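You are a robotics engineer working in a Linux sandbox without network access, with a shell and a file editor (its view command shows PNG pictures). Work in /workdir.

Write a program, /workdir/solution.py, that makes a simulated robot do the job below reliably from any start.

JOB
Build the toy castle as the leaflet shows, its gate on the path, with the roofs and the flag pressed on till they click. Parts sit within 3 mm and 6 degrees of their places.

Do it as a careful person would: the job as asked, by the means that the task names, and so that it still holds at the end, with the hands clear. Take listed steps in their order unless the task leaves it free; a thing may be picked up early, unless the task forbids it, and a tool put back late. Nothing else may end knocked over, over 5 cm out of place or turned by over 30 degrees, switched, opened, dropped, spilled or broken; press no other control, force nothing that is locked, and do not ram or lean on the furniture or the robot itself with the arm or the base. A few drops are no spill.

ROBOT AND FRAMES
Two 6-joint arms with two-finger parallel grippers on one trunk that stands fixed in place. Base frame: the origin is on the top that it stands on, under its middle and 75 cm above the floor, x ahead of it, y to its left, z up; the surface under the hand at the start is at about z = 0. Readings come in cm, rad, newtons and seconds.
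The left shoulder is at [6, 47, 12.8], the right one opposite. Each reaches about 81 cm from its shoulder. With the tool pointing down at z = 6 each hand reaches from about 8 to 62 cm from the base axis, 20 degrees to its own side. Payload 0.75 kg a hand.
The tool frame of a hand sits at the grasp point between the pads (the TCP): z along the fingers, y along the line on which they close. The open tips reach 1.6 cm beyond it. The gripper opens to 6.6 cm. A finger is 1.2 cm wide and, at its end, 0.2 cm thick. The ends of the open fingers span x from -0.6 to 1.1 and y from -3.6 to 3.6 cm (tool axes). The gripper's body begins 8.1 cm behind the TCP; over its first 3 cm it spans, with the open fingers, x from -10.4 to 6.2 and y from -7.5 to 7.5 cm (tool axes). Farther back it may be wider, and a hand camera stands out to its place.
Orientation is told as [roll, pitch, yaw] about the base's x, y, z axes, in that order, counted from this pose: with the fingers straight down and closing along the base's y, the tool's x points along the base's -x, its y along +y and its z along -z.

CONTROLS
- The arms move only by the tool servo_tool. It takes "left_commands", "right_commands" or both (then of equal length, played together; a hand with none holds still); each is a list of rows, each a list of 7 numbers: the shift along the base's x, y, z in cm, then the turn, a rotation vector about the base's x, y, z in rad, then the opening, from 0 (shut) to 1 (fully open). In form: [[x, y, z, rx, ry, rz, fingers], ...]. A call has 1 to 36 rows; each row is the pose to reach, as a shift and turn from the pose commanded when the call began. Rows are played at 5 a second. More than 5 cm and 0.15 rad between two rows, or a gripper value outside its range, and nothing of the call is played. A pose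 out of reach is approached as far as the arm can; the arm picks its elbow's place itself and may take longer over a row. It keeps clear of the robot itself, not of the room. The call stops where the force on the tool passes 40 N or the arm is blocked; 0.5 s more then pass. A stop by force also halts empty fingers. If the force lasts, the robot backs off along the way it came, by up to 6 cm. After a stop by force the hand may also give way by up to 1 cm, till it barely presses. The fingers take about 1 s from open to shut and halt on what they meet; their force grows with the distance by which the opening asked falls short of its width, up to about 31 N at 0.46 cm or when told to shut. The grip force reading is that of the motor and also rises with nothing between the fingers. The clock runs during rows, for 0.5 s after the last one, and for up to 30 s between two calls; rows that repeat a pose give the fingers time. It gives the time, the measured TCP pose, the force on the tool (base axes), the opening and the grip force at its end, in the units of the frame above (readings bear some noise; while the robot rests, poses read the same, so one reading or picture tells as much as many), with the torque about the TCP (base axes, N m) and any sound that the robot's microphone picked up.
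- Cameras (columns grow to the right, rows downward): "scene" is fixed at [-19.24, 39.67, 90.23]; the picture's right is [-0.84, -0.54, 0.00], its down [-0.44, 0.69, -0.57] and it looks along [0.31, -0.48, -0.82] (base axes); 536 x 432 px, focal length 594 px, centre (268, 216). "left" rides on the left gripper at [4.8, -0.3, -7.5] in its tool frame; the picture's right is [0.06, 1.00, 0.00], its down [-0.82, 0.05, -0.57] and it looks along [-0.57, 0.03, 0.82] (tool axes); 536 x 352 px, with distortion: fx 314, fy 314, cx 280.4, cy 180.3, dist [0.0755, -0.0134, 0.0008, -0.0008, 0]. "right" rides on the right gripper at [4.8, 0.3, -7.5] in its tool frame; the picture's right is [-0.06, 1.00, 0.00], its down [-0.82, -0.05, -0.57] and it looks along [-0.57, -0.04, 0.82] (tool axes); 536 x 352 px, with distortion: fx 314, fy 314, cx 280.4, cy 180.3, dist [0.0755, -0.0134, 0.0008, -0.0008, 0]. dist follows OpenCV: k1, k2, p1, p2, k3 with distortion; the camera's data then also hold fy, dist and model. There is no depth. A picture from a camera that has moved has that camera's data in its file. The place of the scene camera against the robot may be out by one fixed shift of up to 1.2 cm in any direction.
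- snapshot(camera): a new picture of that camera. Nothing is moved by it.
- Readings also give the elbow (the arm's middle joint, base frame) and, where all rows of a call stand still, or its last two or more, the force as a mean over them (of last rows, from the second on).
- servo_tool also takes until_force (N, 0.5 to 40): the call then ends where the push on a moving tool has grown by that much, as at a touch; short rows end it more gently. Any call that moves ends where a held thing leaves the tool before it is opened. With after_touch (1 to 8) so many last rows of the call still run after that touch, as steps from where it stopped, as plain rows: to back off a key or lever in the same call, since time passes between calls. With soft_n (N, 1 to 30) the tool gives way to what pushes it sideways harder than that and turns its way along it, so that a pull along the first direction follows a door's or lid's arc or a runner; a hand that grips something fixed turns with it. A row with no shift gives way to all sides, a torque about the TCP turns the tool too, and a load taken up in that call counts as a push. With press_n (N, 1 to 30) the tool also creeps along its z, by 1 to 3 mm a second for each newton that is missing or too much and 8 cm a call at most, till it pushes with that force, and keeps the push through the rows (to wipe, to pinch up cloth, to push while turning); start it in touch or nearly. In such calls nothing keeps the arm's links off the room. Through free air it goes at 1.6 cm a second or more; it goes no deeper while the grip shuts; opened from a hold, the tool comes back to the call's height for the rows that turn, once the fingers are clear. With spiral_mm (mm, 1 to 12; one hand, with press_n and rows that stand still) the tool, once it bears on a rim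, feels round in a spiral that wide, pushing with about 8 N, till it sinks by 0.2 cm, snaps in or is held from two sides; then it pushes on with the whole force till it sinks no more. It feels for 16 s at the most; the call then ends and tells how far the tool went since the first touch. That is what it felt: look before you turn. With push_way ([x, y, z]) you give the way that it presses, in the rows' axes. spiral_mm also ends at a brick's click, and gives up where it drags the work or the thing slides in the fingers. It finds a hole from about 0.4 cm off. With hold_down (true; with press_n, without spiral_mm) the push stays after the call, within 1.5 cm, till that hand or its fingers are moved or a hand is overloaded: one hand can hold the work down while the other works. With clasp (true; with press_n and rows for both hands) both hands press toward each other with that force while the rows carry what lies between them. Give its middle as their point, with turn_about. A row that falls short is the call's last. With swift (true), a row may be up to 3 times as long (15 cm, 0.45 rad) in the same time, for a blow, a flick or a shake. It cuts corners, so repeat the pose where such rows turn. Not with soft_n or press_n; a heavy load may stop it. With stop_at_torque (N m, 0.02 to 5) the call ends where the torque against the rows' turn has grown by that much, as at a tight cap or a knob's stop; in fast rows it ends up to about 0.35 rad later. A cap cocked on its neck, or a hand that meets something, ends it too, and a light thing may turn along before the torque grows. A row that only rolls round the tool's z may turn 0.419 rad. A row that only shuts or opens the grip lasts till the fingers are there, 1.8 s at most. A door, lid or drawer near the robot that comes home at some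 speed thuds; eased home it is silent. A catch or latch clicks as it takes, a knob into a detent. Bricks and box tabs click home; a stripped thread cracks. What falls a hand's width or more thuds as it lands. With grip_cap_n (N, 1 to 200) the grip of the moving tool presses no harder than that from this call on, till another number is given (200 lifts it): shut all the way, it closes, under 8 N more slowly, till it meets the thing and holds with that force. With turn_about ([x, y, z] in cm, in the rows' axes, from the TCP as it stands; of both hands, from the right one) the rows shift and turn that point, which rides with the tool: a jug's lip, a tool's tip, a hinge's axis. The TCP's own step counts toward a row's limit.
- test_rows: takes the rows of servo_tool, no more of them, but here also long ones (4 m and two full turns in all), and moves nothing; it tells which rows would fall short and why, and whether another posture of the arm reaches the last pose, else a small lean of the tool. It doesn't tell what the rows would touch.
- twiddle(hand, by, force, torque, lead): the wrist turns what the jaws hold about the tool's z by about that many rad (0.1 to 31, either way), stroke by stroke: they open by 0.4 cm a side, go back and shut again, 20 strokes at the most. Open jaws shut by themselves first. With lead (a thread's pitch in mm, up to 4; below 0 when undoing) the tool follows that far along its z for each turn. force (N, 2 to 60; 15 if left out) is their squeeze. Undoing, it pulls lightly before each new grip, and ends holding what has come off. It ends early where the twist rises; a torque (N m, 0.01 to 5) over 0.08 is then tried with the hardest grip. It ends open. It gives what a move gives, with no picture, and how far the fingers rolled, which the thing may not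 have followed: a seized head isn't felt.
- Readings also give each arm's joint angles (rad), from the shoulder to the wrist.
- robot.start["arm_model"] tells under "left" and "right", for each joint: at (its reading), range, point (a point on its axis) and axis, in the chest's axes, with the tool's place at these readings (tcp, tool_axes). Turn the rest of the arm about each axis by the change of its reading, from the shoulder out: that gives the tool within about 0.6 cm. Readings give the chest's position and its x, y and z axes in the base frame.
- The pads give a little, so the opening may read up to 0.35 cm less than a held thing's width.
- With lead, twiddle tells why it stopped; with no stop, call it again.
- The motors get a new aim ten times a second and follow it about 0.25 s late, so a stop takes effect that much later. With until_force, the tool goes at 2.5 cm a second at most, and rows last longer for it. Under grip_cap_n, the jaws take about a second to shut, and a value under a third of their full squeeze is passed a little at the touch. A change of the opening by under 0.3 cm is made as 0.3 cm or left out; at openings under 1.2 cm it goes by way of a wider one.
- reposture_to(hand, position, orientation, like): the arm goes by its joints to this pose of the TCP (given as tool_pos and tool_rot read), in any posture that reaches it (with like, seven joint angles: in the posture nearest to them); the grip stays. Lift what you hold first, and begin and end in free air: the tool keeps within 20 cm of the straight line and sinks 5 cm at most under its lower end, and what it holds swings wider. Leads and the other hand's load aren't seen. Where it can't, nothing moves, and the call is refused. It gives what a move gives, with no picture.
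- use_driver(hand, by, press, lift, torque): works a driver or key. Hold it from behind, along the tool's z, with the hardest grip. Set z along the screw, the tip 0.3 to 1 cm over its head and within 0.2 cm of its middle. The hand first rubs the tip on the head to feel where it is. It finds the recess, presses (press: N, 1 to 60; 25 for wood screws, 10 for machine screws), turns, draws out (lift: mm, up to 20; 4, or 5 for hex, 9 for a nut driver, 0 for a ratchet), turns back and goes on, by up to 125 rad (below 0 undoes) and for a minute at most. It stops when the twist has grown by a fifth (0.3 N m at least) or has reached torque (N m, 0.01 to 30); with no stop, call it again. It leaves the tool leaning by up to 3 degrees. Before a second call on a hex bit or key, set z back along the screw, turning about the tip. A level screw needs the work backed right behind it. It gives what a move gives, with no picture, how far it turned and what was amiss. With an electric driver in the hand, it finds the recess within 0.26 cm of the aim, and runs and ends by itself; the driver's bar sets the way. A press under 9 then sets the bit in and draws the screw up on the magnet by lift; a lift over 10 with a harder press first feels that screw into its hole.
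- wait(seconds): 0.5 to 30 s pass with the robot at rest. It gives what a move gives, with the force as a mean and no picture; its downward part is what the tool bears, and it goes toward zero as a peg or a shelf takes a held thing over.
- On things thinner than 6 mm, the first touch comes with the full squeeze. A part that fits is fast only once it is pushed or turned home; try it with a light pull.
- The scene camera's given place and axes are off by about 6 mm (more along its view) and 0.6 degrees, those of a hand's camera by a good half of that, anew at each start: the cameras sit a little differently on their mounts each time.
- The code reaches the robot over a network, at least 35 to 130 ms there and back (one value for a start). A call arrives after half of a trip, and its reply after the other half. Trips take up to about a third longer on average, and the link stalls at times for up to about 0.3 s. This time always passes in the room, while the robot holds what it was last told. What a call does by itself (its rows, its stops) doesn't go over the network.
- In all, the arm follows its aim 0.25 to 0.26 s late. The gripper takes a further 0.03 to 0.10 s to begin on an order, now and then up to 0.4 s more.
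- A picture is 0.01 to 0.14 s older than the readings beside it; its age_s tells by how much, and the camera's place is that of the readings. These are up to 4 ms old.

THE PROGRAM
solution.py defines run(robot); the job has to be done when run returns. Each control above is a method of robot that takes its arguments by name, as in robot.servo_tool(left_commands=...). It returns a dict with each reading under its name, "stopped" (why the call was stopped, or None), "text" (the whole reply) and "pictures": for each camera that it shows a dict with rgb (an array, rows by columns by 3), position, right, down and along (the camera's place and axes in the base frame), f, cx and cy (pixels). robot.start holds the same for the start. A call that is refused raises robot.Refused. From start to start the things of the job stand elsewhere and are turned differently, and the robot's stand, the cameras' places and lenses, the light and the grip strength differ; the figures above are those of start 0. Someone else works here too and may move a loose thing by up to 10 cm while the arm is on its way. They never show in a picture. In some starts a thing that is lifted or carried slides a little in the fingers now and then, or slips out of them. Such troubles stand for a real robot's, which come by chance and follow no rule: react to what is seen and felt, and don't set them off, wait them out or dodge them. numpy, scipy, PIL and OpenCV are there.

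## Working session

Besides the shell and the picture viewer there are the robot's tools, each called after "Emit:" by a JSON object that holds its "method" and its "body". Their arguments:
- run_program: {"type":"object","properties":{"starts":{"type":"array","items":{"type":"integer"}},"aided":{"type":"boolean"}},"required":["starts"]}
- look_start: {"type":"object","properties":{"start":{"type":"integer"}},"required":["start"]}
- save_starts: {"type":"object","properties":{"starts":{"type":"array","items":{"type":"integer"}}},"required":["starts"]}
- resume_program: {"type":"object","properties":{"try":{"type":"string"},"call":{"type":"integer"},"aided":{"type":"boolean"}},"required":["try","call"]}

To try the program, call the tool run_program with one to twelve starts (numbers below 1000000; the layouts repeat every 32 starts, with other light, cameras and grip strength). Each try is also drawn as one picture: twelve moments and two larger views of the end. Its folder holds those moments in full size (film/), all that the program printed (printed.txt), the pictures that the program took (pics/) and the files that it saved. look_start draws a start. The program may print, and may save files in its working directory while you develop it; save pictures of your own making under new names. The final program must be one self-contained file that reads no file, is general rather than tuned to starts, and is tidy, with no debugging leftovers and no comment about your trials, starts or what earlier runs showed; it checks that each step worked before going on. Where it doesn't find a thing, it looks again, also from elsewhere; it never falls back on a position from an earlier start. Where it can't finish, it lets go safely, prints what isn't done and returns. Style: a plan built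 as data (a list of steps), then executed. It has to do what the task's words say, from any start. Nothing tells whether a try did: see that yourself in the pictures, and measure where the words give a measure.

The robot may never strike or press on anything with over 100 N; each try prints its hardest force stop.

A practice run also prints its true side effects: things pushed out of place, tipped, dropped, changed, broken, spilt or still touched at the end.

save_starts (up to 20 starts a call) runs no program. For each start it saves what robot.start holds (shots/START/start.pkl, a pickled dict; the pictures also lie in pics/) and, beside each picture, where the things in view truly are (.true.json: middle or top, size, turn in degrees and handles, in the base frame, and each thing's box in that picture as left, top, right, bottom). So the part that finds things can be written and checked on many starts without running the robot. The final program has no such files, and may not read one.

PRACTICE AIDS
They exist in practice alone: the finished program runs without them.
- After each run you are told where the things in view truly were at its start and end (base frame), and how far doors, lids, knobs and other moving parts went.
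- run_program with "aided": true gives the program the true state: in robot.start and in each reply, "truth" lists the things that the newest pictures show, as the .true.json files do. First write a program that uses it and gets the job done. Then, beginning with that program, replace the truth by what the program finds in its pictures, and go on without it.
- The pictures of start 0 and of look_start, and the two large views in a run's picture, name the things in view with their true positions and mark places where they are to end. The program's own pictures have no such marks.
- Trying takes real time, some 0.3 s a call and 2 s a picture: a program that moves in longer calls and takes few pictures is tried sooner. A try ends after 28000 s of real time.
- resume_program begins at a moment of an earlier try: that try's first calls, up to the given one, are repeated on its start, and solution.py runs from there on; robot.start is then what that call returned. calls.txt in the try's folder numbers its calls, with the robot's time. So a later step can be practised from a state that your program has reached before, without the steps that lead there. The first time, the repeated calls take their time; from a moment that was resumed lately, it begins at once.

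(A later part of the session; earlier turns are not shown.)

```bash
cd /workdir && cat src/55* src/60* src/65* src/70* | cut -c1-200
```

```text
# ---------------------------------------------------------------- calibration

JOINT_SPREAD, EYE_SPREAD = [0.04] * 6, [0.3, 0.3, 0.5] + [0.006] * 3
STANCE = trust(0.025, 0.002)


@dataclass
class Sighting:
    """Where a camera saw the base, and how well."""
    arm: object
    q: np.ndarray
    seen: np.ndarray
    weight: np.ndarray


def calibrate(arms, base, sightings):
    """Finds the joints' zeros, the cameras' mounts and the base's pose that agree best with the sightings."""
    spread = np.array([5.0, 5.0, 0.3] + (JOINT_SPREAD + EYE_SPREAD) * len(arms))
    first = placed(*base.local[:2, 3], 0, yaw_of(base.local))
    scales = []
    for s in sightings:
        carry = adjoint(inv(s.arm.eye @ s.seen))
        scales.append(np.linalg.inv(np.linalg.cholesky(np.linalg.inv(s.weight) + carry @ np.linalg.inv(STANCE) @ carry.T)))

    def misfits(x):
        values = x * spread
        base.local = first @ placed(values[0], values[1], 0, values[2])
        for arm, own in zip(arms, values[3:].reshape(len(arms), -1)):
            arm.offsets, arm.eye = own[:6], arm.mount @ untwist(own[6:])
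        back = inv(base.local)
        return np.array([scale @ twist(back @ s.arm.tool(s.q) @ s.arm.eye @ s.seen) for s, scale in zip(sightings, scales)])

    def residuals(x):
        off = misfits(x)
        return np.r_[(off / (1 + (off ** 2).sum(1, keepdims=True) / 40) ** 0.4).ravel(), x]

    now = np.r_[0, 0, 0, np.ravel([np.r_[a.offsets, twist(inv(a.mount) @ a.eye)] for a in arms])]
    off = misfits(least_squares(residuals, now / spread, method="lm", max_nfev=12 * len(spread)).x)
    for arm in arms:
        arm.stand(arm.q)
    return np.linalg.norm(off, axis=1)


# ---------------------------------------------------------------- moving about the room

TABLE = Solid([box(-80, 120, -120, 120, -50, 0)])
POLE = Solid([np.vstack([ring(5.5, 0, 12), ring(5.5, 100, 12) - (15, 0, 0)])])
MARGIN = 2.0
LEVERS = np.array([45.0, 45.0, 35.0, 20.0, 22.0, 9.0])
GAZE = np.array([-0.42, 0.0, 0.907])


def backed(tools, by):
    return tools @ pose((0, 0, -by))


def tilted(yaw, lean=0.0, toward=0.0):
    """The tool pointing down, turned by yaw, its wrist then leant toward that bearing."""
    return pose(turn=lean * np.array([-np.sin(toward), np.cos(toward), 0])) @ placed(yaw=yaw) @ spin("y", PI)


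class Room:
    """The arms and the things, and ways between them."""

    def __init__(self, robot):
        self.robot = robot
        self.arms = [Arm(robot, side) for side in ("left", "right")]
        self.things, self.unseen = [], []
        self.random = np.random.default_rng(0)
        self.bound(59.0, -57.0, 54.0)

    def bound(self, far, right, left):
        """Sets the table's edges. Walls stand at the far and the right one, and another table at the left."""
        self.edges = (far, right, left)
        self.walls = [(Solid([corners]), np.eye(4)) for corners in (
            box(far, 200, -200, 200, -50, 200), box(-200, 200, -200, right, -50, 200), box(-200, 200, left + 16, 200, -50, 200))]

    def floor(self, step):
        """A grid of points over the table."""
        far, right, left = self.edges
        return np.stack(np.broadcast_arrays(np.arange(far - 80, far, step)[:, None], np.arange(right, left, step), 0.0), axis=-1)

    def usable_floor(self, points):
        """Tells for points of the table whether a part may lie there and be reached."""
        far, right, left = self.edges
        x, y = points[..., 0], points[..., 1]
        shoulder = np.min([np.linalg.norm(points[..., :2] - arm.chain.root[:2, 3], axis=-1) for arm in self.arms], axis=0)
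        return ((11.5 < shoulder) & (shoulder < 66) & (np.hypot(x, y) > 6) & (max(far - 78, -8) < x) & (x < far - 2)
                & (right + 2 < y) & (y < left - 1.5))

    def all_of(self, kind):
        return [thing for thing in self.things if thing.kind is kind]

    def but(self, thing):
        return [other for other in self.things if other is not thing]

    def forget(self, thing):
        """Strikes a thing, and what rides on it, off the list of those whose places are known."""
        self.things = [other for other in self.things if thing not in other.lineage()]

    @contextmanager
    def supposing(self, things):
        """Lets the room hold these things for a while."""
        things, self.things = self.things, things
        try:
            yield
        finally:
            self.things = things

    def other(self, arm):
        return self.arms[arm is self.arms[0]]

    def obstacles(self, arm, but=(), alone=False):
        """What this arm must not touch; alone, the other arm is taken to have made way."""
        things = [t for t in self.things if t is not arm.held and t not in but]
        others = self.other(arm).solids()
        return ([(TABLE, np.eye(4)), (POLE, np.eye(4))] + arm.solids()[:1] + others[:1 if alone else None]
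                + [(t.shape.bulk, t.pose) for t in things] + self.walls + self.unseen)

    def clear(self, arm, q, obstacles, enough=MARGIN, widths=None):
        """How far the arm is from the obstacles at each of these joint angles.

        It is taken as it is now, with what it holds, or else bare with its fingers at these widths.
        Going by its own readings, the robot also keeps the hand out of a zone round the arm's foot.
        """
        _, _, wrists, _, tools = arm.chain.links(q + arm.offsets)
        held = [(arm.held.shape.cloud, tools @ arm.held.local)] if arm.held and widths is None else []
        widths = arm.width if widths is None else widths
        allowed = clearance(hand_clouds(arm.chain.tool(q), widths), [(FORBIDDEN, arm.chain.root)], enough)
        return np.minimum(allowed, clearance(hand_clouds(tools, widths) + held + [(FOREARM_CLOUD, wrists)], obstacles, enough))

    def usable(self, arm, poses, obstacles, margin=MARGIN):
        """The joint angles for these poses of the tool, and which of them are in reach and free."""
        q = arm.joints(poses)
        good = arm.chain.room(q) > 0.03
        if good.any():
            good[good] = self.clear(arm, q[good], obstacles, margin) >= margin
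        return q, good

    def route(self, arm, goal):
        """Joint angles that lead freely to the goal, or None."""
        obstacles = self.obstacles(arm)
        ends = np.array([arm.q, goal])
        tips = arm.tool(ends)[:, :3, 3]
        at_ends = self.clear(arm, ends, obstacles) - 0.15
        least_room = min(0.0, arm.chain.room(ends).min() - 0.01)

        def free(a, b):
            q = np.linspace(a, b, 2 + int(np.abs(a - b) @ LEVERS / 2.5))
            if arm.chain.room(q).min() < least_room:
                return False
            away = np.linalg.norm(arm.tool(q)[:, None, :3, 3] - tips, axis=2)
            need = np.minimum(MARGIN, (at_ends + 0.2 * away).min(axis=1))
            return (self.clear(arm, q, obstacles) >= need).all()

        if free(*ends):
            return [goal]
        raised = [end + up * np.array([0, -1, fold, 0, 0.5, 0]) for end in ends
                  for up, fold in ((0.12, 0), (0.3, 0.3), (0.55, 0.5), (0.8, 0.9))]
        mixed = ends[0] + self.random.uniform(-0.1, 1.1, (60, 6)) * (ends[1] - ends[0])
        mixed += self.random.normal((0, -0.4, 0.15, 0, 0, 0), (0.15, 0.3, 0.3, 0.2, 0.3, 0.3), (60, 6))
        drawn = arm.joints(np.array([shifted(backed(T, back), up * Z) for T in arm.tool(ends)
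                                     for back, up in ((0, 4), (0, 9), (4, 0), (9, 0))]))
        stops = np.vstack([raised, drawn, mixed])
        stops[:, 4] = np.clip(stops[:, 4], 0.3, 2.0)
        stops = stops[arm.chain.room(stops) > 0]
        stops = np.vstack([ends, stops[self.clear(arm, stops, obstacles) >= MARGIN]])
        lengths = np.linalg.norm((stops[:, None] - stops) * LEVERS, axis=2) + 3
        lengths[0, 1] = lengths[1, 0] = np.inf
        checked = set()
        for _ in range(300):
            distance, before = dijkstra(lengths, indices=0, return_predecessors=True)
            if not np.isfinite(distance[1]):
                break
            way = [1]
            while way[0] != 0:
                way.insert(0, before[way[0]])
            for i, j in zip(way, way[1:]):
                if (i, j) not in checked and not free(stops[i], stops[j]):
                    lengths[i, j] = lengths[j, i] = np.inf
                    break
                checked.add((i, j))
            else:
                return list(stops[way[1:]])
        return None

    def travel(self, arm, goal):
        """Takes the arm to these joint angles; the other arm makes way if it has to."""
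        other = self.other(arm)
        if arm.chain.room(goal) < -0.04:
            raise Trouble(f"a pose is out of the {arm.side} arm's reach")
        path = self.route(arm, goal) if self.clear(arm, goal[None], other.solids())[0] >= MARGIN else None
        if path is None:
            if not other.held:
                self.park(other)
            path = self.route(arm, goal)
        if path is None:
            raise Trouble(f"no free way for the {arm.side} arm")
        arm.expect(arm.follow(path))
        arm.learn_aim(goal)

    def park(self, arm):
        """Folds the arm up at its own side."""
        goal = np.array([0.15 * arm.chain.inward, -0.55, 1.75, 0, 1.6, 0])
        if np.abs(arm.q - goal).max() > 0.1:
            path = self.route(arm, goal)
            if path is None or not arm.follow(path):
                raise Trouble(f"the {arm.side} arm cannot make way")

    def rise(self, arm, low):
        """Takes the hand up till it is clear of these low obstacles."""
        if self.clear(arm, arm.q[None], low)[0] < MARGIN:
            poses = np.array([shifted(backed(arm.hand.pose, back), up * Z) for up in range(3, 19, 3) for back in (0, 4)])
            q, good = self.usable(arm, poses, self.obstacles(arm) + low)
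            self.travel(arm, q[good][0]) if good.any() else self.park(arm)

    def look(self, arm):
        return arm.look(self.other(arm).solids() + [(POLE, np.eye(4))])

    def gazes(self, arm, points, near, far, most_lean, count):
        """Poses of the tool, drawn by lot, from which the camera has one of these points in plain view."""
        poses = []
        for point in self.random.choice(np.reshape(points, (-1, 3)), count):
            yaw, lean, toward, distance = self.random.uniform((-PI, 0, -PI, near), (PI, most_lean, PI, far))
            T = tilted(yaw, lean, toward)
            poses.append(shifted(T, point - apply(T, arm.eye[:3, 3] + distance * GAZE)))
        return np.array(poses)

    def best_gazes(self, arm, poses, loose, wanted, earlier, count=40):
        """Joint angles for some of these poses; first those from which one more look leaves the least doubt.

        loose holds the weights with which things were known before the earlier looks; the rows of wanted
        tell how what is to be measured changes when they move.
        """
        def gain(sight):
            weight = block_diag(np.zeros((6 * len(loose),) * 2), trust(0.15, 0.006))
            for thing in loose:
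                which = sight.visible(thing.shape, thing.pose, solids_of(self.things, thing))
                points, _, normals, _ = sight.edges(thing.shape, thing.pose, which)
                rows = sight.slopes(thing, points, normals, [*loose, sight.hand]) if len(which) else weight[:0]
                weight += rows.T @ rows / 2
            return weight[:-6, :-6] - weight[:-6, -6:] @ np.linalg.solve(weight[-6:, -6:], weight[-6:, :-6])

        def doubt(k):
            spread = np.linalg.inv(known + gain(Sight(arm, Node(poses[k]), valid, screens)))
            return np.sqrt(np.trace(wanted @ spread @ wanted.T)) * (1 + np.abs(q[k] - arm.q).max() / 12)

        q, good = self.usable(arm, poses, self.obstacles(arm), MARGIN + 0.7)
        valid, screens = arm.lens.past_fingers(arm.eye, arm.width), self.other(arm).solids()
        known = block_diag(*loose.values()) + sum(gain(view) for view in earlier)
        return q[sorted(np.flatnonzero(good)[:count], key=doubt)]

    def widest_gaze(self, points, wishes, near, far, arms=None):
        """The arm and the joint angles from which the most is seen of these points, or None."""
        best = (0.0, None)
        for arm in (arm for arm in arms or self.arms if not arm.held):
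            other = self.other(arm)
            poses = self.gazes(arm, self.random.choice(points, 100, p=wishes / wishes.sum()), near, far, 0.7, 500)
            q, good = self.usable(arm, poses, self.obstacles(arm, alone=not other.held), MARGIN + 0.5)
            valid = arm.lens.past_fingers(arm.eye, arm.width)
            screens = [(t.shape.bulk, t.pose) for t in self.things] + [(POLE, np.eye(4))] + other.solids()[:None if other.held else 1]
            for k in np.flatnonzero(good & (np.abs(q[:, 3]) < 1.3))[:40]:
                sight = Sight(arm, Node(poses[k]), valid, arm.solids(q[k])[:2])
                gain = wishes @ sight.coverage(points, screens, 1.2 * far) / (1 + np.abs(q[k] - arm.q).max() / 15)
                best = max(best, (gain, (arm, q[k])), key=lambda entry: entry[0])
        return best[1]

    def telling_postures(self, arm, point, near, far, count):
        """Postures that look at a point in ways that tell the most about the arm's errors, in a short order."""
        poses = self.gazes(arm, point, near, far, 0.75, 500)
        q, good = self.usable(arm, poses, self.obstacles(arm, alone=True), 3.5)
        q = q[good & (poses[:, 2, :3] @ GAZE < -0.7) & (np.abs(q[:, 3]) < 1.2)]
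        effects = [np.hstack([arm.chain.jacobian(one), adjoint(arm.eye)]) for one in q]
        gains = np.array([effect.T @ STANCE @ effect for effect in effects])
        known, chosen = np.diag(1 / np.square(JOINT_SPREAD + EYE_SPREAD)), []
        for _ in range(min(count, len(q))):
            best = int(np.argmax(np.linalg.slogdet(known + gains)[1]))
            known, gains[best] = known + gains[best], 0
            chosen.append(q[best])
        order = [arm.q]
        while chosen:
            order.append(chosen.pop(int(np.argmin([np.abs(one - order[-1]).max() for one in chosen]))))
        return order[1:]


# ---------------------------------------------------------------- kinds of parts and their grips

TIP = 1.6
FINGERTIP = PAD + TIP * Z
LEANS = np.array([*range(0, 360, 15), -52, 52]) * DEG


@dataclass
class Pinch:
    """Two opposite spots of a part; depths tell how far the fingertips may reach past them."""
    point: tuple
    axis: np.ndarray
    width: float
    cost: float = 0.0
    depths: tuple = (0.8,)


class Grips:
    """The poses of the tool, in a part's frame, in which the fingers hold it.

    Only the narrow grips are squaring: they turn the part square to fingers that close on it askew.
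    A grip costs more if it hides a telltale spot of the part between the fingers.
    """

    def __init__(self, shape, pinches, telltales):
        rows = []
        for pinch in pinches:
            down = -Z if abs(pinch.axis[2]) < 0.9 else Y
            for angle, flip, depth in itertools.product(LEANS, (-1, 1), pinch.depths):
                y, z = flip * pinch.axis, pose(turn=angle * pinch.axis)[:3, :3] @ down
                tool = frame(pinch.point, cross(y, z), y, z) @ pose((-PAD[0], 0, depth - TIP))
                hidden = sum(FINGERS[1].distance(apply(inv(tool), [spot]) + 0.6 * Y)[0] < 0.7 for spot in telltales)
                rows.append((tool, pinch.width, pinch.cost + pinch.depths[0] - depth + 4 * hidden, PAD + (TIP - depth) * Z))
        tools, widths, costs, spots = map(np.array, zip(*rows))
        free = np.all([clearance(hand_clouds(backed(tools, by), widths + more), [(shape.bulk, np.eye(4))], 0.1) > 0.03
                       for by, more in ((0, 0.7), (0.8, 1.4), (1.8, 1.4), (3.0, 1.4))], axis=0)
        self.tools, self.widths, self.costs, self.spots = tools[free], widths[free], costs[free], spots[free]
        self.squaring = self.widths < 2.4

    def span(self, which, askew=0.0):
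        """How far the fingers are opened for these grips when the hand stands so much askew."""
        return np.minimum(self.widths[which] + 1.7 + 3.5 * askew, WIDEST)


def turns(count):
    return [placed(yaw=2 * PI * k / count) for k in range(count)]


class Kind:
    """A kind of thing.

    It is the same in each of its twin turns about z, and looks nearly the same in alike turns, or
    when turned over. It can rest with each of downs pointing down. The fingers hold it while they
    stand askew by up to play. If it is round it may roll between them, which only its telltale spots show.
    """

    def __init__(self, name, shape, twins=1, alike=1, over=False, downs=(-Z,), pinches=(), play=0.8, telltales=()):
        self.name, self.shape, self.downs, self.pinches, self.play = name, shape, downs, pinches, play
        self.telltales, self.rolls = telltales, bool(telltales)
        self.twins = turns(twins)
        flip = turned_about(np.eye(4), shape.solid.high[2] / 2 * Z, PI * X)
        self.alike = [T @ F for F in [np.eye(4), flip][:1 + over] for T in turns(alike)]

    @cached_property
    def grips(self):
        return Grips(self.shape, self.pinches, self.telltales)

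    @cached_property
    def rests(self):
        """For each way of resting, the poses that look different, with the middle over the origin."""
        rests = []
        for down in self.downs:
            T = pose(turn=unit(cross(down, -Z) + 1e-9 * X) * np.arccos(-unit(down)[2]))
            T = shifted(T, -np.r_[apply(T, self.shape.solid.middle)[:2], apply(T, self.shape.solid.corners)[:, 2].min()])
            count = sum(abs((T @ A @ B @ inv(T))[2, 2] - 1) < 1e-6 for A in self.alike for B in self.twins)
            rests.append([turn @ T for turn in turns(30)[:30 // count]])
        return rests


def tower_kind(name, height, sills):
    return Kind(name, tower_shape(height, sills), alike=6, over=True, downs=(-Z, Y), play=0.4, pinches=[
        Pinch((0, 0, z), axis, width, cost + more + 0.3 * (abs(axis[1]) < 0.9))
        for start, width, more in ((PI / 6, 4.4, 0.0), (0.0, 5.05, 2.0))
        for axis in ring(1, 0, 6, start)[:3] for z, cost in ((height - 1.6, 0.0), (2.2, 1.0))])


def roof_kind(name, shape):
    return Kind(name, shape, twins=6, downs=(-Z, unit((0, 4.0, 2.5))), play=0.4, pinches=[
        Pinch(aside * cross(axis, Z) + height * Z, axis, 5.2, 2 * abs(aside), depths) for axis in ring(1, 0, 6, PI / 6)[:3]
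        for aside, height, depths in ((0, 0.5, (0.3, 0.1)), (-0.9, 0.65, (0.1,)), (0.9, 0.65, (0.1,)))])


BASE, BOARD = Kind("base", base_shape(), alike=3), Kind("board", board_shape(), alike=2)
LEAFLET = Kind("leaflet", leaflet_shape())
TALL_TOWER, SHORT_TOWER = tower_kind("tall tower", 10.4, [4.3, 7.35]), tower_kind("short tower", 7.8, [4.3])
WALL = Kind("wall", wall_shape(), twins=2, over=True, downs=(Y, -Z), pinches=[
    *(Pinch((x, 0, 3.7), Y, 0.6, 0.15 * abs(x)) for x in (-3.8, -1.7, 0, 1.7, 3.8)),
    *(Pinch((x, 0, 2.65), Z, 5.3, 0.5, (0.8, 0.15)) for x in (-3.4, 0, 3.4))])
GATE = Kind("gate", gate_shape(), twins=2, downs=(-Z, Y, Z), pinches=[
    *(Pinch((x, 0, 4.8), Y, 1.6, 0.15 * abs(x)) for x in (-1.7, 0, 1.7)),
    *(Pinch((x, 0, 3.5), Y, 0.6, 1.0, (0.5,)) for x in (-4.0, 4.0)),
    *(Pinch((x, 0, 2.9), Z, 5.8, 0.5, (0.6,)) for x in (-1.9, 1.9)),
    *(Pinch((x, 0, 1.7), X, 3.5, 1.0, (0.5,)) for x in (-3.05, 3.05)),
    Pinch((0, 0, 4.8), Z, 2.0, 1.5, (0.6,))])
PORTCULLIS = Kind("portcullis", portcullis_shape(), twins=2, over=True, downs=(Y,), pinches=[
    *(Pinch((0, 0, z), Y, 0.3, cost, (0.6,)) for z, cost in ((6.6, 0.0), (3.6, 1.0))),
    *(Pinch((0, 0, z), X, 3.4, 1.0, (0.6, 0.05)) for z in (6.6, 2.5))])
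DARK_ROOF = roof_kind("dark roof", roof_shape("dark", top=4.9, crown=0.09))
RED_ROOF = roof_kind("red roof", roof_shape("red", top=4.2, crown=0.56, pin=0.21))
FLAG = Kind("flag", flag_shape(), downs=((0.08, 1, 0.05), (0.08, -1, 0.05), -Z), telltales=[(3.0, 0, 4.1)], pinches=[
    *(Pinch((0, 0, 0.6), axis, 1.3, 0.2, (0.5, 0.3)) for axis in (X, Y)),
    *(Pinch((0, 0, 2.2), axis, 0.48, 0.0, (0.5, 0.25)) for axis in (X, Y)),
    Pinch((0, 0, 4.4), Y, 0.48, 1.0, (0.5,))])
SLOTS = {WALL: [placed(-3.9, y, 0.9) for y in (-5.0, 0.0, 5.0)], PORTCULLIS: [placed(6.5, 4.0, 0.9)]}


# ---------------------------------------------------------------- the leaflet's steps

@dataclass(eq=False)
class Step:
    """One part to be set in.

    Steps under one number of the leaflet may be taken in any order.
    place is its pose on the base. Each guide names an earlier part that takes it in, the spot of
    the new part that enters there, and how far over its place the new part then is.
    """
    number: int
    name: str
    kind: Kind
    place: np.ndarray
    guides: list
    clicks: bool = False
    slides: bool = False


def socket(bearing, height=0.5):
    """A pose over a socket of the base, facing its middle."""
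    return placed(yaw=bearing * DEG) @ placed(SPAN / np.sqrt(3), 0, height, PI)


def side(bearing, height=1.33):
    """A pose between two sockets, its x running anticlockwise."""
    return placed(yaw=bearing * DEG) @ placed(SPAN / 2 / np.sqrt(3), 0, height, PI / 2)


def around(name, height):
    return [(name, (x, 0, 0), height) for x in (-1.5, 1.5)]


def between(first, second, heights):
    return [(first, (-4.6, 0, 0), heights[0]), (second, (4.6, 0, 0), heights[1])]


PLAN = [
    Step(2, "tall tower", TALL_TOWER, socket(90), around("base", 0.83)),
    Step(2, "left tower", SHORT_TOWER, socket(210), around("base", 0.83)),
    Step(2, "right tower", SHORT_TOWER, socket(330), around("base", 0.83)),
    Step(3, "left wall", WALL, side(150), between("tall tower", "left tower", (9.57, 6.97)), slides=True),
    Step(3, "right wall", WALL, side(30), between("right tower", "tall tower", (6.97, 9.57)), slides=True),
    Step(4, "gate", GATE, side(270), between("left tower", "right tower", (6.97, 6.97)), slides=True),
    Step(5, "portcullis", PORTCULLIS, side(270), around("gate", 5.8), slides=True),
    Step(6, "left roof", DARK_ROOF, socket(210, 7.7), around("left tower", 0.6), clicks=True),
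    Step(6, "right roof", DARK_ROOF, socket(330, 7.7), around("right tower", 0.6), clicks=True),
    Step(6, "red roof", RED_ROOF, socket(90, 10.3), around("tall tower", 0.6), clicks=True),
    Step(7, "flag", FLAG, socket(90, 14.5), [("red roof", (0, 0, 0), 0.7)], clicks=True),
]
```

```bash
cd /workdir && cat src/78* | cut -c1-200
```

```text
# ---------------------------------------------------------------- recognising things

WIDE_FIT = (6, 4, 3, 2, 1.4, 1, 0.7)
SURE, FAIR = 0.78, 0.55
LOOSE_PARTS = [[BOARD], [TALL_TOWER, SHORT_TOWER, SHORT_TOWER], [RED_ROOF], [DARK_ROOF, DARK_ROOF],
               [WALL, WALL, GATE], [PORTCULLIS], [FLAG]]


def resting(thing, shift=0.5, lift=0.15, tilt=0.02):
    """How well the pose of a thing is known that rests on something level."""
    middle = apply(thing.pose, thing.shape.solid.middle)
    return trust((shift, shift, lift), (tilt, tilt, 0.15), shifted(thing.pose, -middle))


def merit(views, thing, things):
    """How well a thing's edges and colour agree with the views, from 0 to 1."""
    (cover, _), = seek(views, thing.shape, [thing.pose], np.zeros((1, 3)), [t for t in things if t is not thing], 0.1)
    hits, count = sum(view.agreement(thing, things) for view in views)
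    return np.sqrt(cover * hits / (count + 10))


def turn_right(views, thing, things, keep=0.0):
    """Of the turns in which the thing looks alike, gives it the one that agrees best; tells by what lead.

    The turn that it has starts with a lead of keep.
    """
    local, scores = thing.local, []
    for alike in thing.kind.alike:
        thing.local = local @ alike
        edges = sum(view.agreement(thing, things) for view in views) @ (1.0, -0.7)
        marks = sum(np.clip(view.darkness(thing, things) - 0.25, -0.2, 0.2).sum() for view in views)
        scores.append(edges + 25 * marks + keep * (not scores))
    thing.local = local @ thing.kind.alike[np.argmax(scores)]
    return np.diff(sorted([-np.inf] + scores))[-1]


@dataclass(order=True)
class Find:
    """A thing as it was recognised, with its merit and its lead over the turns that look alike."""
    merit: float = 0.0
    lead: float = np.inf
    thing: Thing = field(default=None, compare=False)


def settle(views, thing, things, spreads, blurs=WIDE_FIT, turning=True):
    """Lays a resting thing on the edges of the views."""
    pairs, hands = [(view, thing) for view in views], {view.hand: view.hand.local for view in views}
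    loose, lead = {hand: trust(0.1, 0.003) for hand in hands}, np.inf
    fit(pairs, {thing: resting(thing, *spreads), **loose}, things, blurs)
    if turning and len(thing.kind.alike) > 1:
        lead = turn_right(views, thing, things)
        fit(pairs, {thing: resting(thing, *spreads), **loose}, things, (2, 1))
    found = Find(merit(views, thing, things), lead, thing)
    for hand, local in hands.items():
        hand.local = local
    return found


def unsink(thing, things):
    """Lifts a thing that seems to have sunk a little into the table or a stand."""
    floors = [(TABLE, np.eye(4))] + [(t.shape.bulk, t.pose) for t in things if t.kind in (BASE, BOARD)]
    poses = np.array([shifted(thing.pose, height * Z) for height in np.arange(0, 0.55, 0.05)])
    thing.put(poses[np.argmax(clearance([(thing.shape.cloud, poses)], floors, 0.1) > -0.03)])


def recognise(views, kind, poses, step, things, free=(0.15, 0.02), turning=True):
    """The thing of this kind that suits the views best, sought up to ten steps away from these poses."""
    best = Find()
    for cover, T in seek(views, kind.shape, poses, lattice(10 * step, step), things, step / 2)[:3] if views else ():
        if cover > 0.3 and best.merit < 0.82:
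            blurs = (10, 8) * (step > 0.5) + WIDE_FIT
            best = max(best, settle(views, Thing(kind, T), things, (step + 0.3, *free), blurs, turning))
    return best


def rival(views, thing, things):
    """The best find at a thing's place among the other kinds of its colour."""
    others = [other for other in things if other is not thing]
    kinds = dict.fromkeys(kind for kinds in LOOSE_PARTS if thing.kind in kinds for kind in kinds if kind is not thing.kind)
    middle = apply(thing.pose, thing.shape.solid.middle)
    finds = [Find()]
    for kind in kinds:
        lowest = [apply(thing.pose, shape.solid.corners)[:, 2].min() for shape in (thing.shape, kind.shape)]
        way = (middle - apply(thing.pose, kind.shape.solid.middle)) * (1, 1, 0) + (lowest[0] - lowest[1]) * Z
        finds.append(recognise(views, kind, [shifted(thing.pose, way)], 0.2, others))
    return max(finds)


# ---------------------------------------------------------------- looking over the table

FLOORS = ("table", "brown", "green")


def slab(height):
    return [(Solid([box(-80, 120, -120, 120, -5, height)]), np.eye(4))]


class Finder:
    """Looks over the table and finds the things on it."""

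    def __init__(self, room):
        self.room, self.views, self.merits = room, [], {}

    # -- looking

    def look(self, arm, q):
        """Takes a picture at these joint angles, or from as near to them as the arm gets."""
        try:
            if not self.room.other(arm).held:
                self.room.park(self.room.other(arm))
            self.room.travel(arm, q)
        except Trouble as trouble:
            print("Looking from elsewhere:", trouble)
        self.views.append(self.room.look(arm))
        return self.views[-1]

    def screens(self):
        return [(thing.shape.bulk, thing.pose) for thing in self.room.things if thing.shape.hides]

    def best_views(self, point, count=4):
        """The views that show this point of the table best."""
        scores = [view.coverage(point[None] * (1, 1, 0), self.screens(), 28)[0] for view in self.views]
        return [self.views[k] for k in np.argsort(scores)[::-1][:count] if scores[k] > max(0.004, 0.03 * max(scores))]

    def sweep(self, enough=0.4):
        """Looks where the table has been seen least; tells whether there was such a place."""
        points = self.room.floor(4.0)
        points, screens = points[self.room.usable_floor(points)], self.screens()
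        points = points[np.all([solid.distance(apply(inv(T), points)) > 2 for solid, T in screens], axis=0)] if screens else points
        wishes = np.prod([np.ones(len(points))] + [1 - 0.8 * view.coverage(points, screens, 55) for view in self.views], axis=0)
        gaze = self.room.widest_gaze(points, wishes ** 2, 36, 50) if (wishes > enough).sum() > 8 else None
        if gaze:
            self.look(*gaze)
        return bool(gaze)

    def look_at(self, points, near, far, arms=None):
        """Takes a picture with as many of these points in it as can be; tells whether it could."""
        gaze = self.room.widest_gaze(points, np.ones(len(points)), near, far, arms)
        return bool(gaze and self.look(*gaze))

    def look_closer(self, point):
        return self.look_at(point[None], 20, 30) or self.look_at(point[None], 30, 45)

    def look_round(self, points):
        """Pictures of these points of the castle from three sides."""
        room, views = self.room, []
        middle = points.mean(axis=0)
        for bearing in yaw_of(room.base.pose) + np.array([-90, 30, 150]) * DEG:
            eyes = []
            for arm in room.arms:
                poses = room.gazes(arm, middle, 22, 34, 1.1, 400)
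                q, good = room.usable(arm, poses, room.obstacles(arm, alone=True), MARGIN + 0.5)
                sides = unit((poses @ arm.eye)[:, :3, 3] - middle) @ (np.cos(bearing), np.sin(bearing), 0.6)
                eyes += [(sides[k] - np.abs(q[k] - arm.q).max() / 20, arm, q[k]) for k in np.flatnonzero(good & (np.abs(q[:, 3]) < 1.3))]
            if eyes:
                views.append(self.look(*max(eyes, key=lambda entry: entry[0])[1:]))
        return views

    # -- finding

    def lead(self, shape, duds=()):
        """The spot of the table at which the views agree best on a patch of a shape's colour that is not explained."""
        points = self.room.floor(0.5) + Z
        known = [(t.shape.solid, t.pose) for t in self.room.things if t.shape.colour == shape.colour]
        known += [(t.shape.bulk, t.pose) for t in self.room.things if t.kind is LEAFLET]
        known += [(PATH, t.pose) for t in self.room.things if t.kind is BASE and shape.colour == "tan"]
        votes, voters = np.zeros((2, *points.shape[:2]))
        for view in self.views:
            unknown = view.valid & ~cv2.dilate(view.covered(known + view.screens), np.ones((11, 11), np.uint8))
            patches = cv2.medianBlur(view.tinted(shape.colour), 5) & unknown
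            away = cv2.distanceTransform(1 - patches, cv2.DIST_L2, 3)
            seen = apply(inv(view.camera.pose), points)
            at = view.lens.indices(view.lens.project(seen))[::-1]
            weight = unknown[at] * (seen[..., 2] > 5) / (1 + (seen ** 2).sum(-1) / 1000)
            yes = away[at] * seen[..., 2] < 0.6 * view.lens.f
            no = ~yes & (view.tinted(*FLOORS)[at] > 0)
            votes, voters = votes + weight * (yes - 1.5 * no), voters + weight * (yes | no)
        votes = np.maximum(votes, 0) / (voters + 0.5) * self.room.usable_floor(points)
        votes = cv2.GaussianBlur(votes, (0, 0), shape.solid.radius * 0.7)
        for dud in duds:
            votes[np.linalg.norm(points - dud, axis=-1) < shape.solid.radius + 1] = 0
        return points.reshape(-1, 3)[votes.argmax()] * (1, 1, 0) if votes.max() > 0.04 else None

    def identify(self, kinds, point):
        """The thing of one of these kinds that lies about this point of the table."""
        views, things, best = self.best_views(point), self.room.things, Find()
        step = 0.3 if kinds[0].shape.solid.radius < 8 else 0.6
        floors = [0.0] + [height for t in things for kind, height in ((BOARD, 0.9), (BASE, 1.33))
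                          if t.kind is kind and step < 0.5 and t.shape.bulk.distance(apply(inv(t.pose), [point]))[0] < 3]
        for way, kind, height in itertools.product(range(3), dict.fromkeys(kinds), floors):
            if way < len(kind.rests) and best.merit < (0.82 if way else 1):
                poses = [shifted(T, point + height * Z) for T in kind.rests[way]]
                free = (0.6, 0.2) if len(floors) > 1 or kind is FLAG else (0.15, 0.02)
                best = max(best, recognise(views, kind, poses, step, things, free))
        return max(best, rival(views, best.thing, things)) if best.thing else best

    def examine(self, point, guess):
        """Makes a guess about this point of the table, and again after closer looks while it is not sure."""
        found = guess()
        for looks in range(3):
            if found.merit > SURE - 0.07 * looks and found.lead > 20 and len(self.best_views(point)) > 1:
                break
            self.look_closer(point)
            found = guess()
            if found.merit < 0.35:
                break
        NOTE(self, point, found)  #DEV
        if found.merit > FAIR:
            unsink(found.thing, self.room.things)
            self.room.things.append(found.thing)
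            self.merits[found.thing] = found.merit
            return found.thing
        return None

    def lacking(self, kinds):
        """Those of these kinds of which fewer things are known than are listed."""
        return [kind for kind in kinds if len(self.room.all_of(kind)) < kinds.count(kind)]

    def find_in_slots(self, kinds):
        """Finds the parts that stand in the board."""
        room = self.room
        for board, kind in itertools.product(room.all_of(BOARD), SLOTS):
            for T in board.pose @ np.array(SLOTS[kind]):
                if kind in self.lacking(kinds) and not any(gap(thing.pose, T)[0] < 2 for thing in room.all_of(kind)):
                    point = T[:3, 3] * (1, 1, 0)
                    part = self.examine(point, lambda: recognise(self.best_views(point), kind, [T], 0.12, room.things,
                                                                 (0.1, 0.03), False))
                    if part:
                        part.put(part.pose, board)

    def find(self, kinds):
        """Finds a thing for each of these kinds, which have one colour. Of one too many, the least sure is struck off."""
        room, duds = self.room, []
        self.find_in_slots(kinds)
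        for _ in range(16):
            point = self.lead(kinds[0].shape, duds) if self.lacking(kinds) else None
            if point is not None:
                def guess():
                    anew = self.lead(kinds[0].shape, duds)
                    near = anew is not None and np.linalg.norm(anew - point) < 7
                    return self.identify(kinds, anew if near else point)
                new = self.examine(point, guess)
                if new and len(room.all_of(new.kind)) > kinds.count(new.kind):
                    room.forget(min((thing for thing in room.all_of(new.kind) if thing.parent is None), key=self.merits.get))
                if new not in room.things:
                    duds.append(point)
            elif not (self.lacking(kinds) and self.sweep(0.1)):
                break

    def find_missing(self):
        for kinds in LOOSE_PARTS:
            self.find(kinds)

    def review(self, point):
        """Looks anew about this point, where something has changed, and finds again whatever has moved."""
        room, self.views = self.room, []
        for arm in room.arms:
            if not arm.held:
                room.rise(arm, slab(11))
        room.unseen = slab(11)
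        try:
            for spread, near, far in ((12, 36, 48), (8, 28, 40)):
                self.look_at(point * (1, 1, 0) + lattice(spread, spread / 3), near, far)
            for thing in sorted(room.things, key=lambda thing: len(thing.lineage())):
                if thing.parent in [None] + room.all_of(BOARD) and thing in room.things and thing.kind is not LEAFLET:
                    self.confirm(thing)
            self.find_missing()
        finally:
            room.unseen = []

    def confirm(self, thing):
        """Forgets a part that is not where it was, and follows the base or the board if it has moved."""
        room = self.room
        views = [view for view in self.views if view.agreement(thing, room.things)[1] > 40]
        if views and thing.kind in (BASE, BOARD):
            self.follow_stand(thing, views)
        elif views and seek(views, thing.shape, [thing.pose], lattice(1.2, 0.3), room.but(thing), 0.2)[0][0] < 0.45:
            print("  forget", thing.kind.name, seek(views, thing.shape, [thing.pose], lattice(1.2, 0.3), room.but(thing), 0.2)[0][0])  #DEV
            room.forget(thing)

    def follow_stand(self, stand, views):
        """Finds the base or the board again, with what stands on it."""
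        room, before, things = self.room, stand.pose, self.room.things
        group = [thing for thing in things if stand in thing.lineage()]

        def refit(found):
            starts = [{stand: placed(*T[:2, 3], 0, yaw_of(before) + wrap(yaw_of(T) - yaw_of(before), 2 * PI / len(stand.kind.alike)))}
                      for T in (one.thing.pose for one in found if one.thing)]
            fit_from(starts, views, group, lambda: {stand: resting(stand, 0.6, 0.05, 0.002)}, things, WIDE_FIT)
            print("  stand", stand.kind.name, round(edge_share(views, group, things), 2), six(inv(before) @ stand.pose))  #DEV
            return edge_share(views, group, things) > 0.5

        if not refit([recognise(views, stand.kind, [before], 0.2, room.but(stand), turning=False)]):
            self.look_closer(before[:3, 3] * (1, 1, 0))
            room.forget(stand)
            spot, views = self.lead(stand.shape), self.views
            found = [] if spot is None else [self.identify([stand.kind], spot)]
            if refit(found) or stand.kind is BASE:
                room.things = things

    # -- the first survey

    def glance(self, arm):
        """A look over the middle of the table, which also tells the table's colour."""
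        points = self.room.floor(2.0)
        points = points[self.room.usable_floor(points) & (points[..., 0] < 38)]
        wishes = 1 / (1 + (np.linalg.norm(points - (25, 0, 0), axis=1) / 12) ** 4)
        gaze = self.room.widest_gaze(points, wishes, 42, 55, [arm])
        if gaze is None:
            raise Trouble("no place to look over the table from")
        view = self.look(*gaze)
        arm.white = np.median(view.lens.pick(view.smooth, view.pixels(points[view.unhidden(points, [])])), axis=0) + 1
        return view

    def find_base(self):
        room = self.room
        for arm in room.arms * 3:
            view = self.glance(arm)
            self.views = [view]
            point = self.lead(BASE.shape)
            if point is not None and not room.things:
                poses = [shifted(T, point) for T in BASE.rests[0]]
                found = recognise([view], BASE, poses, 0.6, [], (2.0, 0.1))
                NOTE(self, point, found)  #DEV
                room.things = [found.thing] if found.merit > FAIR + 0.1 else []
            if room.things and all(one.white is not None for one in room.arms):
                room.base, self.views = room.things[0], []
                return
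        raise Trouble("the base is nowhere to be seen")

    def calibrate_on_base(self, sightings, near, far, count):
        """Takes each arm through postures in which it sees the base, and calibrates it by them."""
        room, base = self.room, self.room.base
        for arm in room.arms:
            wanted = count + sum(s.arm is arm for s in sightings)
            for q in itertools.chain(*(room.telling_postures(arm, base.pose[:3, 3], near, far, count) for _ in range(2))):
                if sum(s.arm is arm for s in sightings) < wanted:
                    view = self.look(arm, q)
                    poses = [base.pose @ placed(yaw=yaw) for yaw in np.arange(-2, 3) * 0.07]
                    seen = Thing(BASE, seek([view], BASE.shape, poses, lattice(10, 0.6), [], 0.3)[0][1])
                    weight = fit([(view, seen)], {seen: trust(2, 0.1)}, (), (10, 8) + WIDE_FIT)
                    print("   sighting", arm.side, round(merit([view], seen, ()), 2), six(inv(base.pose) @ seen.pose))  #DEV
                    if merit([view], seen, ()) > FAIR + 0.1:
                        sightings.append(Sighting(arm, view.q, inv(view.camera.pose) @ seen.pose, weight))
                        misfits = calibrate(room.arms, base, sightings)
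            if sum(s.arm is arm for s in sightings) < wanted - 1:
                raise Trouble(f"the {arm.side} camera does not find the base")
        print("   misfits", misfits.round(1))  #DEV
        for view in self.views:
            view.renew()

    def find_leaflet(self):
        """Finds the leaflet at the back of the table; then tries it along its line, as its print may pass for its ends."""
        for _ in range(3):
            for arm in self.room.arms:
                self.look_at(lattice(24, 4) * (0.2, 1, 0) + (46, -4 - 14 * arm.chain.inward, 3), 42, 58, [arm])
            poses = [[placed(55, y, 0, yaw - PI / 2) for yaw in np.arange(-5, 6) * 0.08] for y in (-24, -8, 8, 24)]
            found = max(recognise(self.views, LEAFLET, some, 1.3, []) for some in poses)
            if found.thing:
                tries = [Thing(LEAFLET, found.thing.pose @ pose(by * X)) for by in range(-24, 25, 2)]
                found = max(settle(self.views, thing, [], (1.5, 0.15, 0.02)) for thing in tries)
            if found.merit > FAIR:
                NOTE(self, found.thing.pose[:3, 3], found)  #DEV
                return self.room.things.append(found.thing)
        raise Trouble("the leaflet is nowhere to be seen")

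    def find_edges(self):
        """Finds how far the table has been seen to reach."""
        xs, ys = np.arange(20.0, 85), np.arange(-85.0, 85)
        points = np.stack(np.broadcast_arrays(xs[:, None], ys, 0.0), axis=-1).reshape(-1, 3)
        votes = sum(view.unhidden(points, self.screens()) * (
            view.lens.pick(view.tinted("table") & ~view.tinted("grey", "black"), view.pixels(points)) - 0.5)
            for view in self.views).reshape(len(xs), len(ys))
        rows, columns = np.sign(votes[:, np.abs(ys) < 54]).sum(1) > 8, np.sign(votes[xs < 58]).sum(0) > 4
        self.room.bound(xs[(xs > 59) & ~rows].min(initial=80) - 1.5, ys[(ys < -57) & ~columns].max(initial=-80) + 1.5,
                        ys[(ys > 54) & ~columns].min(initial=80) - 1)

    def survey(self):
        """Calibrates the arms and finds all things, keeping the hands above whatever has not been seen yet."""
        room, sightings = self.room, []
        for arm in room.arms:
            arm.jaws(WIDEST)
            if arm.hand.pose[2, 3] < 27:
                arm.follow([arm.q - (0, 0.3, 0, 0, 0, 0)])
        room.things, room.unseen = [], slab(27)
        self.find_base()
        self.calibrate_on_base(sightings, 40, 50, 3)
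        self.find_leaflet()
        room.unseen = slab(11)
        self.calibrate_on_base(sightings, 24, 32, 5)
        turn_right(self.views, room.base, room.things)
        for _ in range(6):
            self.find_edges()
            if not self.sweep():
                break
        self.find_missing()
        room.unseen = []
        return True
```

```bash
cd /workdir && for f in runs/04[12]_start*/log.txt; do awk -v F=$(basename $(dirname $f)) '/=====/{name=$2" "$3} /spot/{print F, name, $0}' $f; done | grep -E "wall|portcullis" | cut -c1-150 | awk '{print}' | head -20; echo; for f in runs/04[12]_start*/log.txt; do awk -v F=$(basename $(dirname $f)) '/=====/{name=$2" "$3} /spot/{print F, name, $0}' $f; done | grep -E "wall|portcullis" | wc -l
```

```text
041_start224 left wall    [26] t458 spot 0.9 0.77 [-0.05 -0.12 -0.08  0.05  0.06 -0.33]
041_start224 left wall    [27] t461 spot 0.89 0.78 [ 0.04 -0.04  0.02 -0.1  -0.04 -0.06]
041_start224 right wall    [39] t568 spot 0.92 0.72 [ 0.03 -0.04  0.05 -0.17 -0.57  0.19]
041_start224 right wall    [40] t572 spot 0.92 0.61 [-0.01 -0.02 -0.01  0.07  0.24 -0.05]
041_start224 portcullis pick    [62] t748 spot 0.67 0.75 [-0.1   0.2   0.13  1.1  -0.08 -3.94]
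041_start224 portcullis pick    [63] t751 spot 0.28 0.42 [ 0.05  0.04 -0.09  0.89 -0.06 -3.54]
041_start224 portcullis pick    [64] t768 spot 0.79 0.82 [ 0.09  0.1  -0.03  0.79 -0.15  0.68]
041_start224 portcullis pick    [65] t771 spot 0.85 0.85 [-0.06 -0.03  0.12  0.13 -0.14 -0.41]
041_start225 left wall    [23] t426 spot 0.88 0.78 [-0.   -0.01 -0.19 -0.03  0.06  0.1 ]
041_start225 left wall    [24] t429 spot 0.88 0.77 [-0.   -0.03  0.01 -0.12 -0.06  0.06]
041_start225 right wall    [42] t553 spot 0.87 0.76 [ 0.01 -0.05  0.07 -0.12 -0.14  0.25]
041_start225 right wall    [43] t556 spot 0.9 0.74 [-0.02  0.04  0.    0.08  0.03  0.04]
041_start225 portcullis pick    [92] t865 spot 0.53 0.6 [ 1.14 -0.03  0.08 -0.13 -0.37  1.35]
041_start225 portcullis pick    [93] t868 spot 0.58 0.53 [ 0.16  0.04  0.06  0.05 -0.05  1.26]
041_start226 left wall    [24] t379 spot 0.91 0.68 [ 0.07  0.23 -0.1  -0.   -0.37  0.01]
041_start226 left wall    [25] t382 spot 0.9 0.42 [-0.    0.06 -0.06 -0.01  0.07  0.1 ]
041_start226 right wall    [37] t474 spot 0.9 0.77 [ 0.01 -0.26  0.01 -0.05  0.31  0.14]
041_start226 right wall    [38] t476 spot 0.88 0.69 [-0.03  0.03 -0.02  0.09 -0.17 -0.02]
041_start226 portcullis pick    [69] t691 spot 0.61 0.71 [ 0.07 -0.07  0.05  0.06 -0.22  0.68]
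041_start226 portcullis pick    [70] t694 spot 0.81 0.83 [-0.01  0.09  0.06  0.93  0.34 -0.61]

156
```

```bash
cd /workdir && for f in runs/04[012]_start*/log.txt; do awk -v F=$(basename $(dirname $f)) '/=====/{name=$2} /spot/{if(name=="portcullis")print F, $0} /gripped/{if(name=="portcullis")print F, "     grip", $2} /blocked|Setback/{if(name=="portcullis")b[F]++} END{print F, "        blocked", b[F]+0}' $f; done | sed 's/_start//; s/spot//' | cut -c1-90 | awk '{k=$1; $1=""; if(k!=p){printf "\n%s:",k; p=k}; if($2=="grip"||$2=="blocked")printf " %s %s;",$2,$3; else {n=split($0,a," "); gsub(/\]/,"",a[n]); printf " (%s %s yaw %s)",$4,$5,a[n]}}' | cut -c1-260
```

```text
040198: (0.69 0.75 yaw 1.45) (0.8 0.78 yaw -1.97) grip 0.22; blocked 0;
041224: (0.67 0.75 yaw -3.94) (0.28 0.42 yaw -3.54) (0.79 0.82 yaw 0.68) (0.85 0.85 yaw -0.41) grip 0.21; blocked 3;
041225: (0.53 0.6 yaw 1.35) (0.58 0.53 yaw 1.26) grip 0.22; blocked 0;
041226: (0.61 0.71 yaw 0.68) (0.81 0.83 yaw -0.61) grip 0.2; blocked 0;
041227: (0.75 0.8 yaw 0.24) (0.71 0.77 yaw -0.38) grip 0.21; blocked 1;
041228: (0.56 0.58 yaw -2.92) (0.83 0.83 yaw 2.99) grip 0.18; blocked 1;
041229: (0.7 0.76 yaw -1.59) (0.54 0.61 yaw -1.01) grip 0.2; blocked 0;
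041230: (0.69 0.74 yaw 1.28) (0.8 0.83 yaw -0.74) grip 0.22; blocked 0;
041231: (0.78 0.81 yaw 0.02) (0.84 0.84 yaw ) grip 0.22; blocked 2;
041232: (0.69 0.72 yaw -0.54) (0.69 0.73 yaw 0.72) grip 3.29; blocked 0;
041233: (0.81 0.83 yaw 0.11) (0.53 0.6 yaw -2.21) grip 0.22; blocked 0;
041234: (0.68 0.74 yaw 5.93) (0.5 0.56 yaw 3.11) grip 0.22; blocked 3;
041235: (0.87 0.84 yaw -1.71) (0.79 0.8 yaw 0.45) grip 3.29; blocked 0;
042236: (0.59 0.63 yaw -7.76) (0.4 0.43 yaw -0.86) grip 0.31; (0.82 0.78 yaw -0.06) (0.9 0.85 yaw 0.08) grip 3.28; (0.75 0.67 yaw 0.77) (0.8 0.76 yaw 0.48) grip 0.2; blocked 40;
042237: (0.81 0.82 yaw 0.38) (0.77 0.8 yaw ) grip 3.29; blocked 0;
042238: (0.75 0.8 yaw 1.56) (0.83 0.84 yaw ) grip 0.2; blocked 0;
042239: (0.79 0.82 yaw -0.08) (0.62 0.65 yaw -1.97) grip 0.21; blocked 0;
042240: (0.69 0.75 yaw 4.15) (0.53 0.58 yaw -1.94) grip 0.21; blocked 0;
042241: (0.46 0.61 yaw -2.35) (0.62 0.71 yaw 1.48) grip 0.2; (0.52 0.0 yaw ) (0.44 0.0 yaw -0.35) grip 0.2; blocked 2;
042242: (0.77 0.8 yaw 0.37) (0.58 0.7 yaw -1.51) grip 0.21; blocked 3;
042243: (0.77 0.81 yaw 0.56) (0.79 0.82 yaw 0.04) grip 0.21; blocked 0;
042244: (0.79 0.81 yaw 0.07) (0.87 0.85 yaw -0.12) grip 0.19; blocked 0;
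042245: (0.81 0.83 yaw 0.06) (0.78 0.81 yaw -0.29) grip 0.22; blocked 0;
042246: (0.82 0.82 yaw 0.98) (0.84 0.84 yaw -0.38) grip 3.28; blocked 0;
042247: (0.5 0.63 yaw -2.28) (0.8 0.82 yaw 1.88) grip 0.2; blocked 1;
```

```bash
cd /workdir && for s in 041_start234 042_start242 041_start224 041_start231; do echo == $s; awk '/===== portcullis/{p=1} /===== .* roof/{p=0} p' runs/$s/log.txt | grep -E "watch|blocked|gripped|spot|sunk|seated|Setback|put|=====" | cut -c1-140; done
```

```text
== 041_start234
===== portcullis pick right 2.2 [ -0.25   0.     7.6  180.     0.     0.  ]
   [81] t842 spot 0.68 0.74 [ 0.13 -0.4   0.07 -1.21 -0.23  5.93]
   [82] t845 spot 0.5 0.56 [-0.1  -0.03 -0.03 -0.64  0.04  3.11]
   gripped 0.22 0.3 [ 0.05 -0.03 -0.03 -0.2  -0.12  0.1 ] 33.3
  put 2.1 0.0
   [83] t871 watch [0.73 0.81 0.89] [ 0.1  -0.29  0.18 -0.47 -0.39  1.06]
   [86] t889 watch [0.68 0.78 0.81] [ 0.14 -0.1   0.72  0.26 -0.12  0.31]
   blocked at 6.22
   [89] t897 watch [0.81 0.8  0.88] [-0.22  0.28 -0.83  0.02  0.65 -1.6 ]
   [92] t912 watch [0.73 0.8  0.85] [-0.04 -0.09  0.29 -0.09 -0.43  2.44]
   blocked at 5.58
   [95] t921 watch [0.78 0.82 0.9 ] [ 0.01  0.01 -0.27 -0.01 -0.26 -0.73]
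   [98] t938 watch [0.62 0.8  0.85] [ 0.02 -0.13  0.6  -0.14 -0.26  1.11]
   blocked at 5.83
   [101] t948 watch [0.67 0.81 0.89] [-0.    0.24 -0.66  0.35  0.58 -2.78]
   [104] t966 watch [0.73 0.82 0.82] [-0.01 -0.05  0.09 -0.11  0.08 -0.03]
   sunk 0.11 False
   [107] t984 seated portcullis 0.61 0.13 [ 0.01 -0.03  0.12 -1.48 -0.17  1.64]
== 042_start242
===== portcullis pick right 1.6 [ -0.25   0.     7.6  180.     0.     0.  ]
   [63] t723 spot 0.77 0.8 [-0.02 -0.18  0.09 -0.16  0.11  0.37]
   [64] t726 spot 0.58 0.7 [ 0.02 -0.03 -0.02  0.46  0.2  -1.51]
   gripped 0.21 0.3 [ 0.01 -0.02 -0.   -0.14 -0.1  -0.25] 32.9
  put 1.6 0.0
   [65] t752 watch [0.74 0.78 0.88] [-0.11 -0.08 -0.03 -1.02  0.29  0.27]
   [68] t772 watch [0.69 0.77 0.82] [ 0.   -0.23 -0.09  0.35 -0.02  3.52]
   blocked at 5.05
   [71] t780 watch [0.74 0.78 0.89] [ 0.    0.21  0.13 -0.52 -0.04 -3.93]
   blocked at 5.89
   [74] t810 watch [0.66 0.78 0.88] [ 0.19 -0.03  0.06  0.12 -0.66 -0.13]
   blocked at 5.94
   [77] t834 watch [0.7  0.77 0.88] [-0.16  0.04 -0.08  0.26  0.38  0.46]
   [80] t855 watch [0.73 0.76 0.83] [-0.07 -0.27  0.06 -0.57  0.38  0.38]
   sunk 0.13 False
   [83] t875 seated portcullis 0.52 0.22 [ 0.11  0.25  0.04  1.1   0.39 -0.08]
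== 041_start224
===== portcullis pick right 1.9 [ -0.25   0.     7.6  180.     0.     0.  ]
   [62] t748 spot 0.67 0.75 [-0.1   0.2   0.13  1.1  -0.08 -3.94]
   [63] t751 spot 0.28 0.42 [ 0.05  0.04 -0.09  0.89 -0.06 -3.54]
Setback: the portcullis is not where it was
===== portcullis pick right 1.9 [  0.25   0.     7.6    0.   180.     0.  ]
   [64] t768 spot 0.79 0.82 [ 0.09  0.1  -0.03  0.79 -0.15  0.68]
   [65] t771 spot 0.85 0.85 [-0.06 -0.03  0.12  0.13 -0.14 -0.41]
   gripped 0.21 0.3 [ 0.02 -0.03 -0.06  0.08  0.08 -0.73] 32.9
  put 1.7 0.0
   [66] t796 watch [0.82 0.86 0.89] [ 0.07  0.24 -0.16  0.69  0.69 -0.31]
   [69] t820 watch [0.72 0.87 0.87] [ 0.56 -0.03 -0.21 -0.01 -2.68  0.1 ]
   blocked at 4.57
   [72] t829 watch [0.7  0.89 0.93] [ 0.1  -0.16  0.04 -0.62 -0.25  0.35]
   [75] t848 watch [0.64 0.81 0.73] [ 0.25 -0.29  0.75 -0.84 -1.2  -1.6 ]
   blocked at 5.98
   [78] t857 watch [0.73 0.87 0.93] [-0.28  0.32 -0.79  0.83  0.67  1.42]
   [81] t884 watch [0.74 0.85 0.88] [ 0.03 -0.   -0.05  0.05  0.53  1.51]
   sunk -0.03 False
   [84] t902 seated portcullis 0.72 0.14 [-0.12  0.06  0.01  0.49 -0.23 -0.45]
== 041_start231
===== portcullis pick right 3.4 [   0.5    0.     7.5   -0.  -165.    -0. ]
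   [57] t702 spot 0.78 0.81 [-0.11 -0.04  0.16  1.35  0.02  0.02]
   [58] t705 spot 0.84 0.84 [ 0.1  -0.17  0.03 -1.15 -0.09  0.9 ]
   gripped 0.22 0.3 [ 0.08  0.05  0.09  0.17  0.13 -0.28] 28.9
  put 3.4 1.2
   [59] t751 watch [0.75 0.88 0.89] [-0.07 -0.12 -0.16 -0.36 -0.16  0.54]
   [62] t776 watch [0.73 0.87 0.87] [ 0.17 -0.04  0.45  0.18 -0.28 -0.17]
   blocked at 5.4
   [65] t785 watch [0.76 0.86 0.9 ] [-0.02  0.07 -0.43 -0.1   0.05 -0.11]
   [68] t808 watch [0.59 0.85 0.86] [ 0.12 -0.07 -0.05 -0.3  -0.21  0.35]
   sunk 1.08 False
   blocked at 2.28
   [71] t828 watch [0.78 0.88 0.91] [-0.08  0.09  0.01  0.34  0.22  0.1 ]
   [74] t852 watch [0.71 0.84 0.89] [ 0.11 -0.08 -0.04  0.05 -0.34 -0.3 ]
   sunk 0.23 False
   [77] t866 seated portcullis 0.71 0.15 [-0.19  0.02 -0.05  0.03  0.67  0.01]
```

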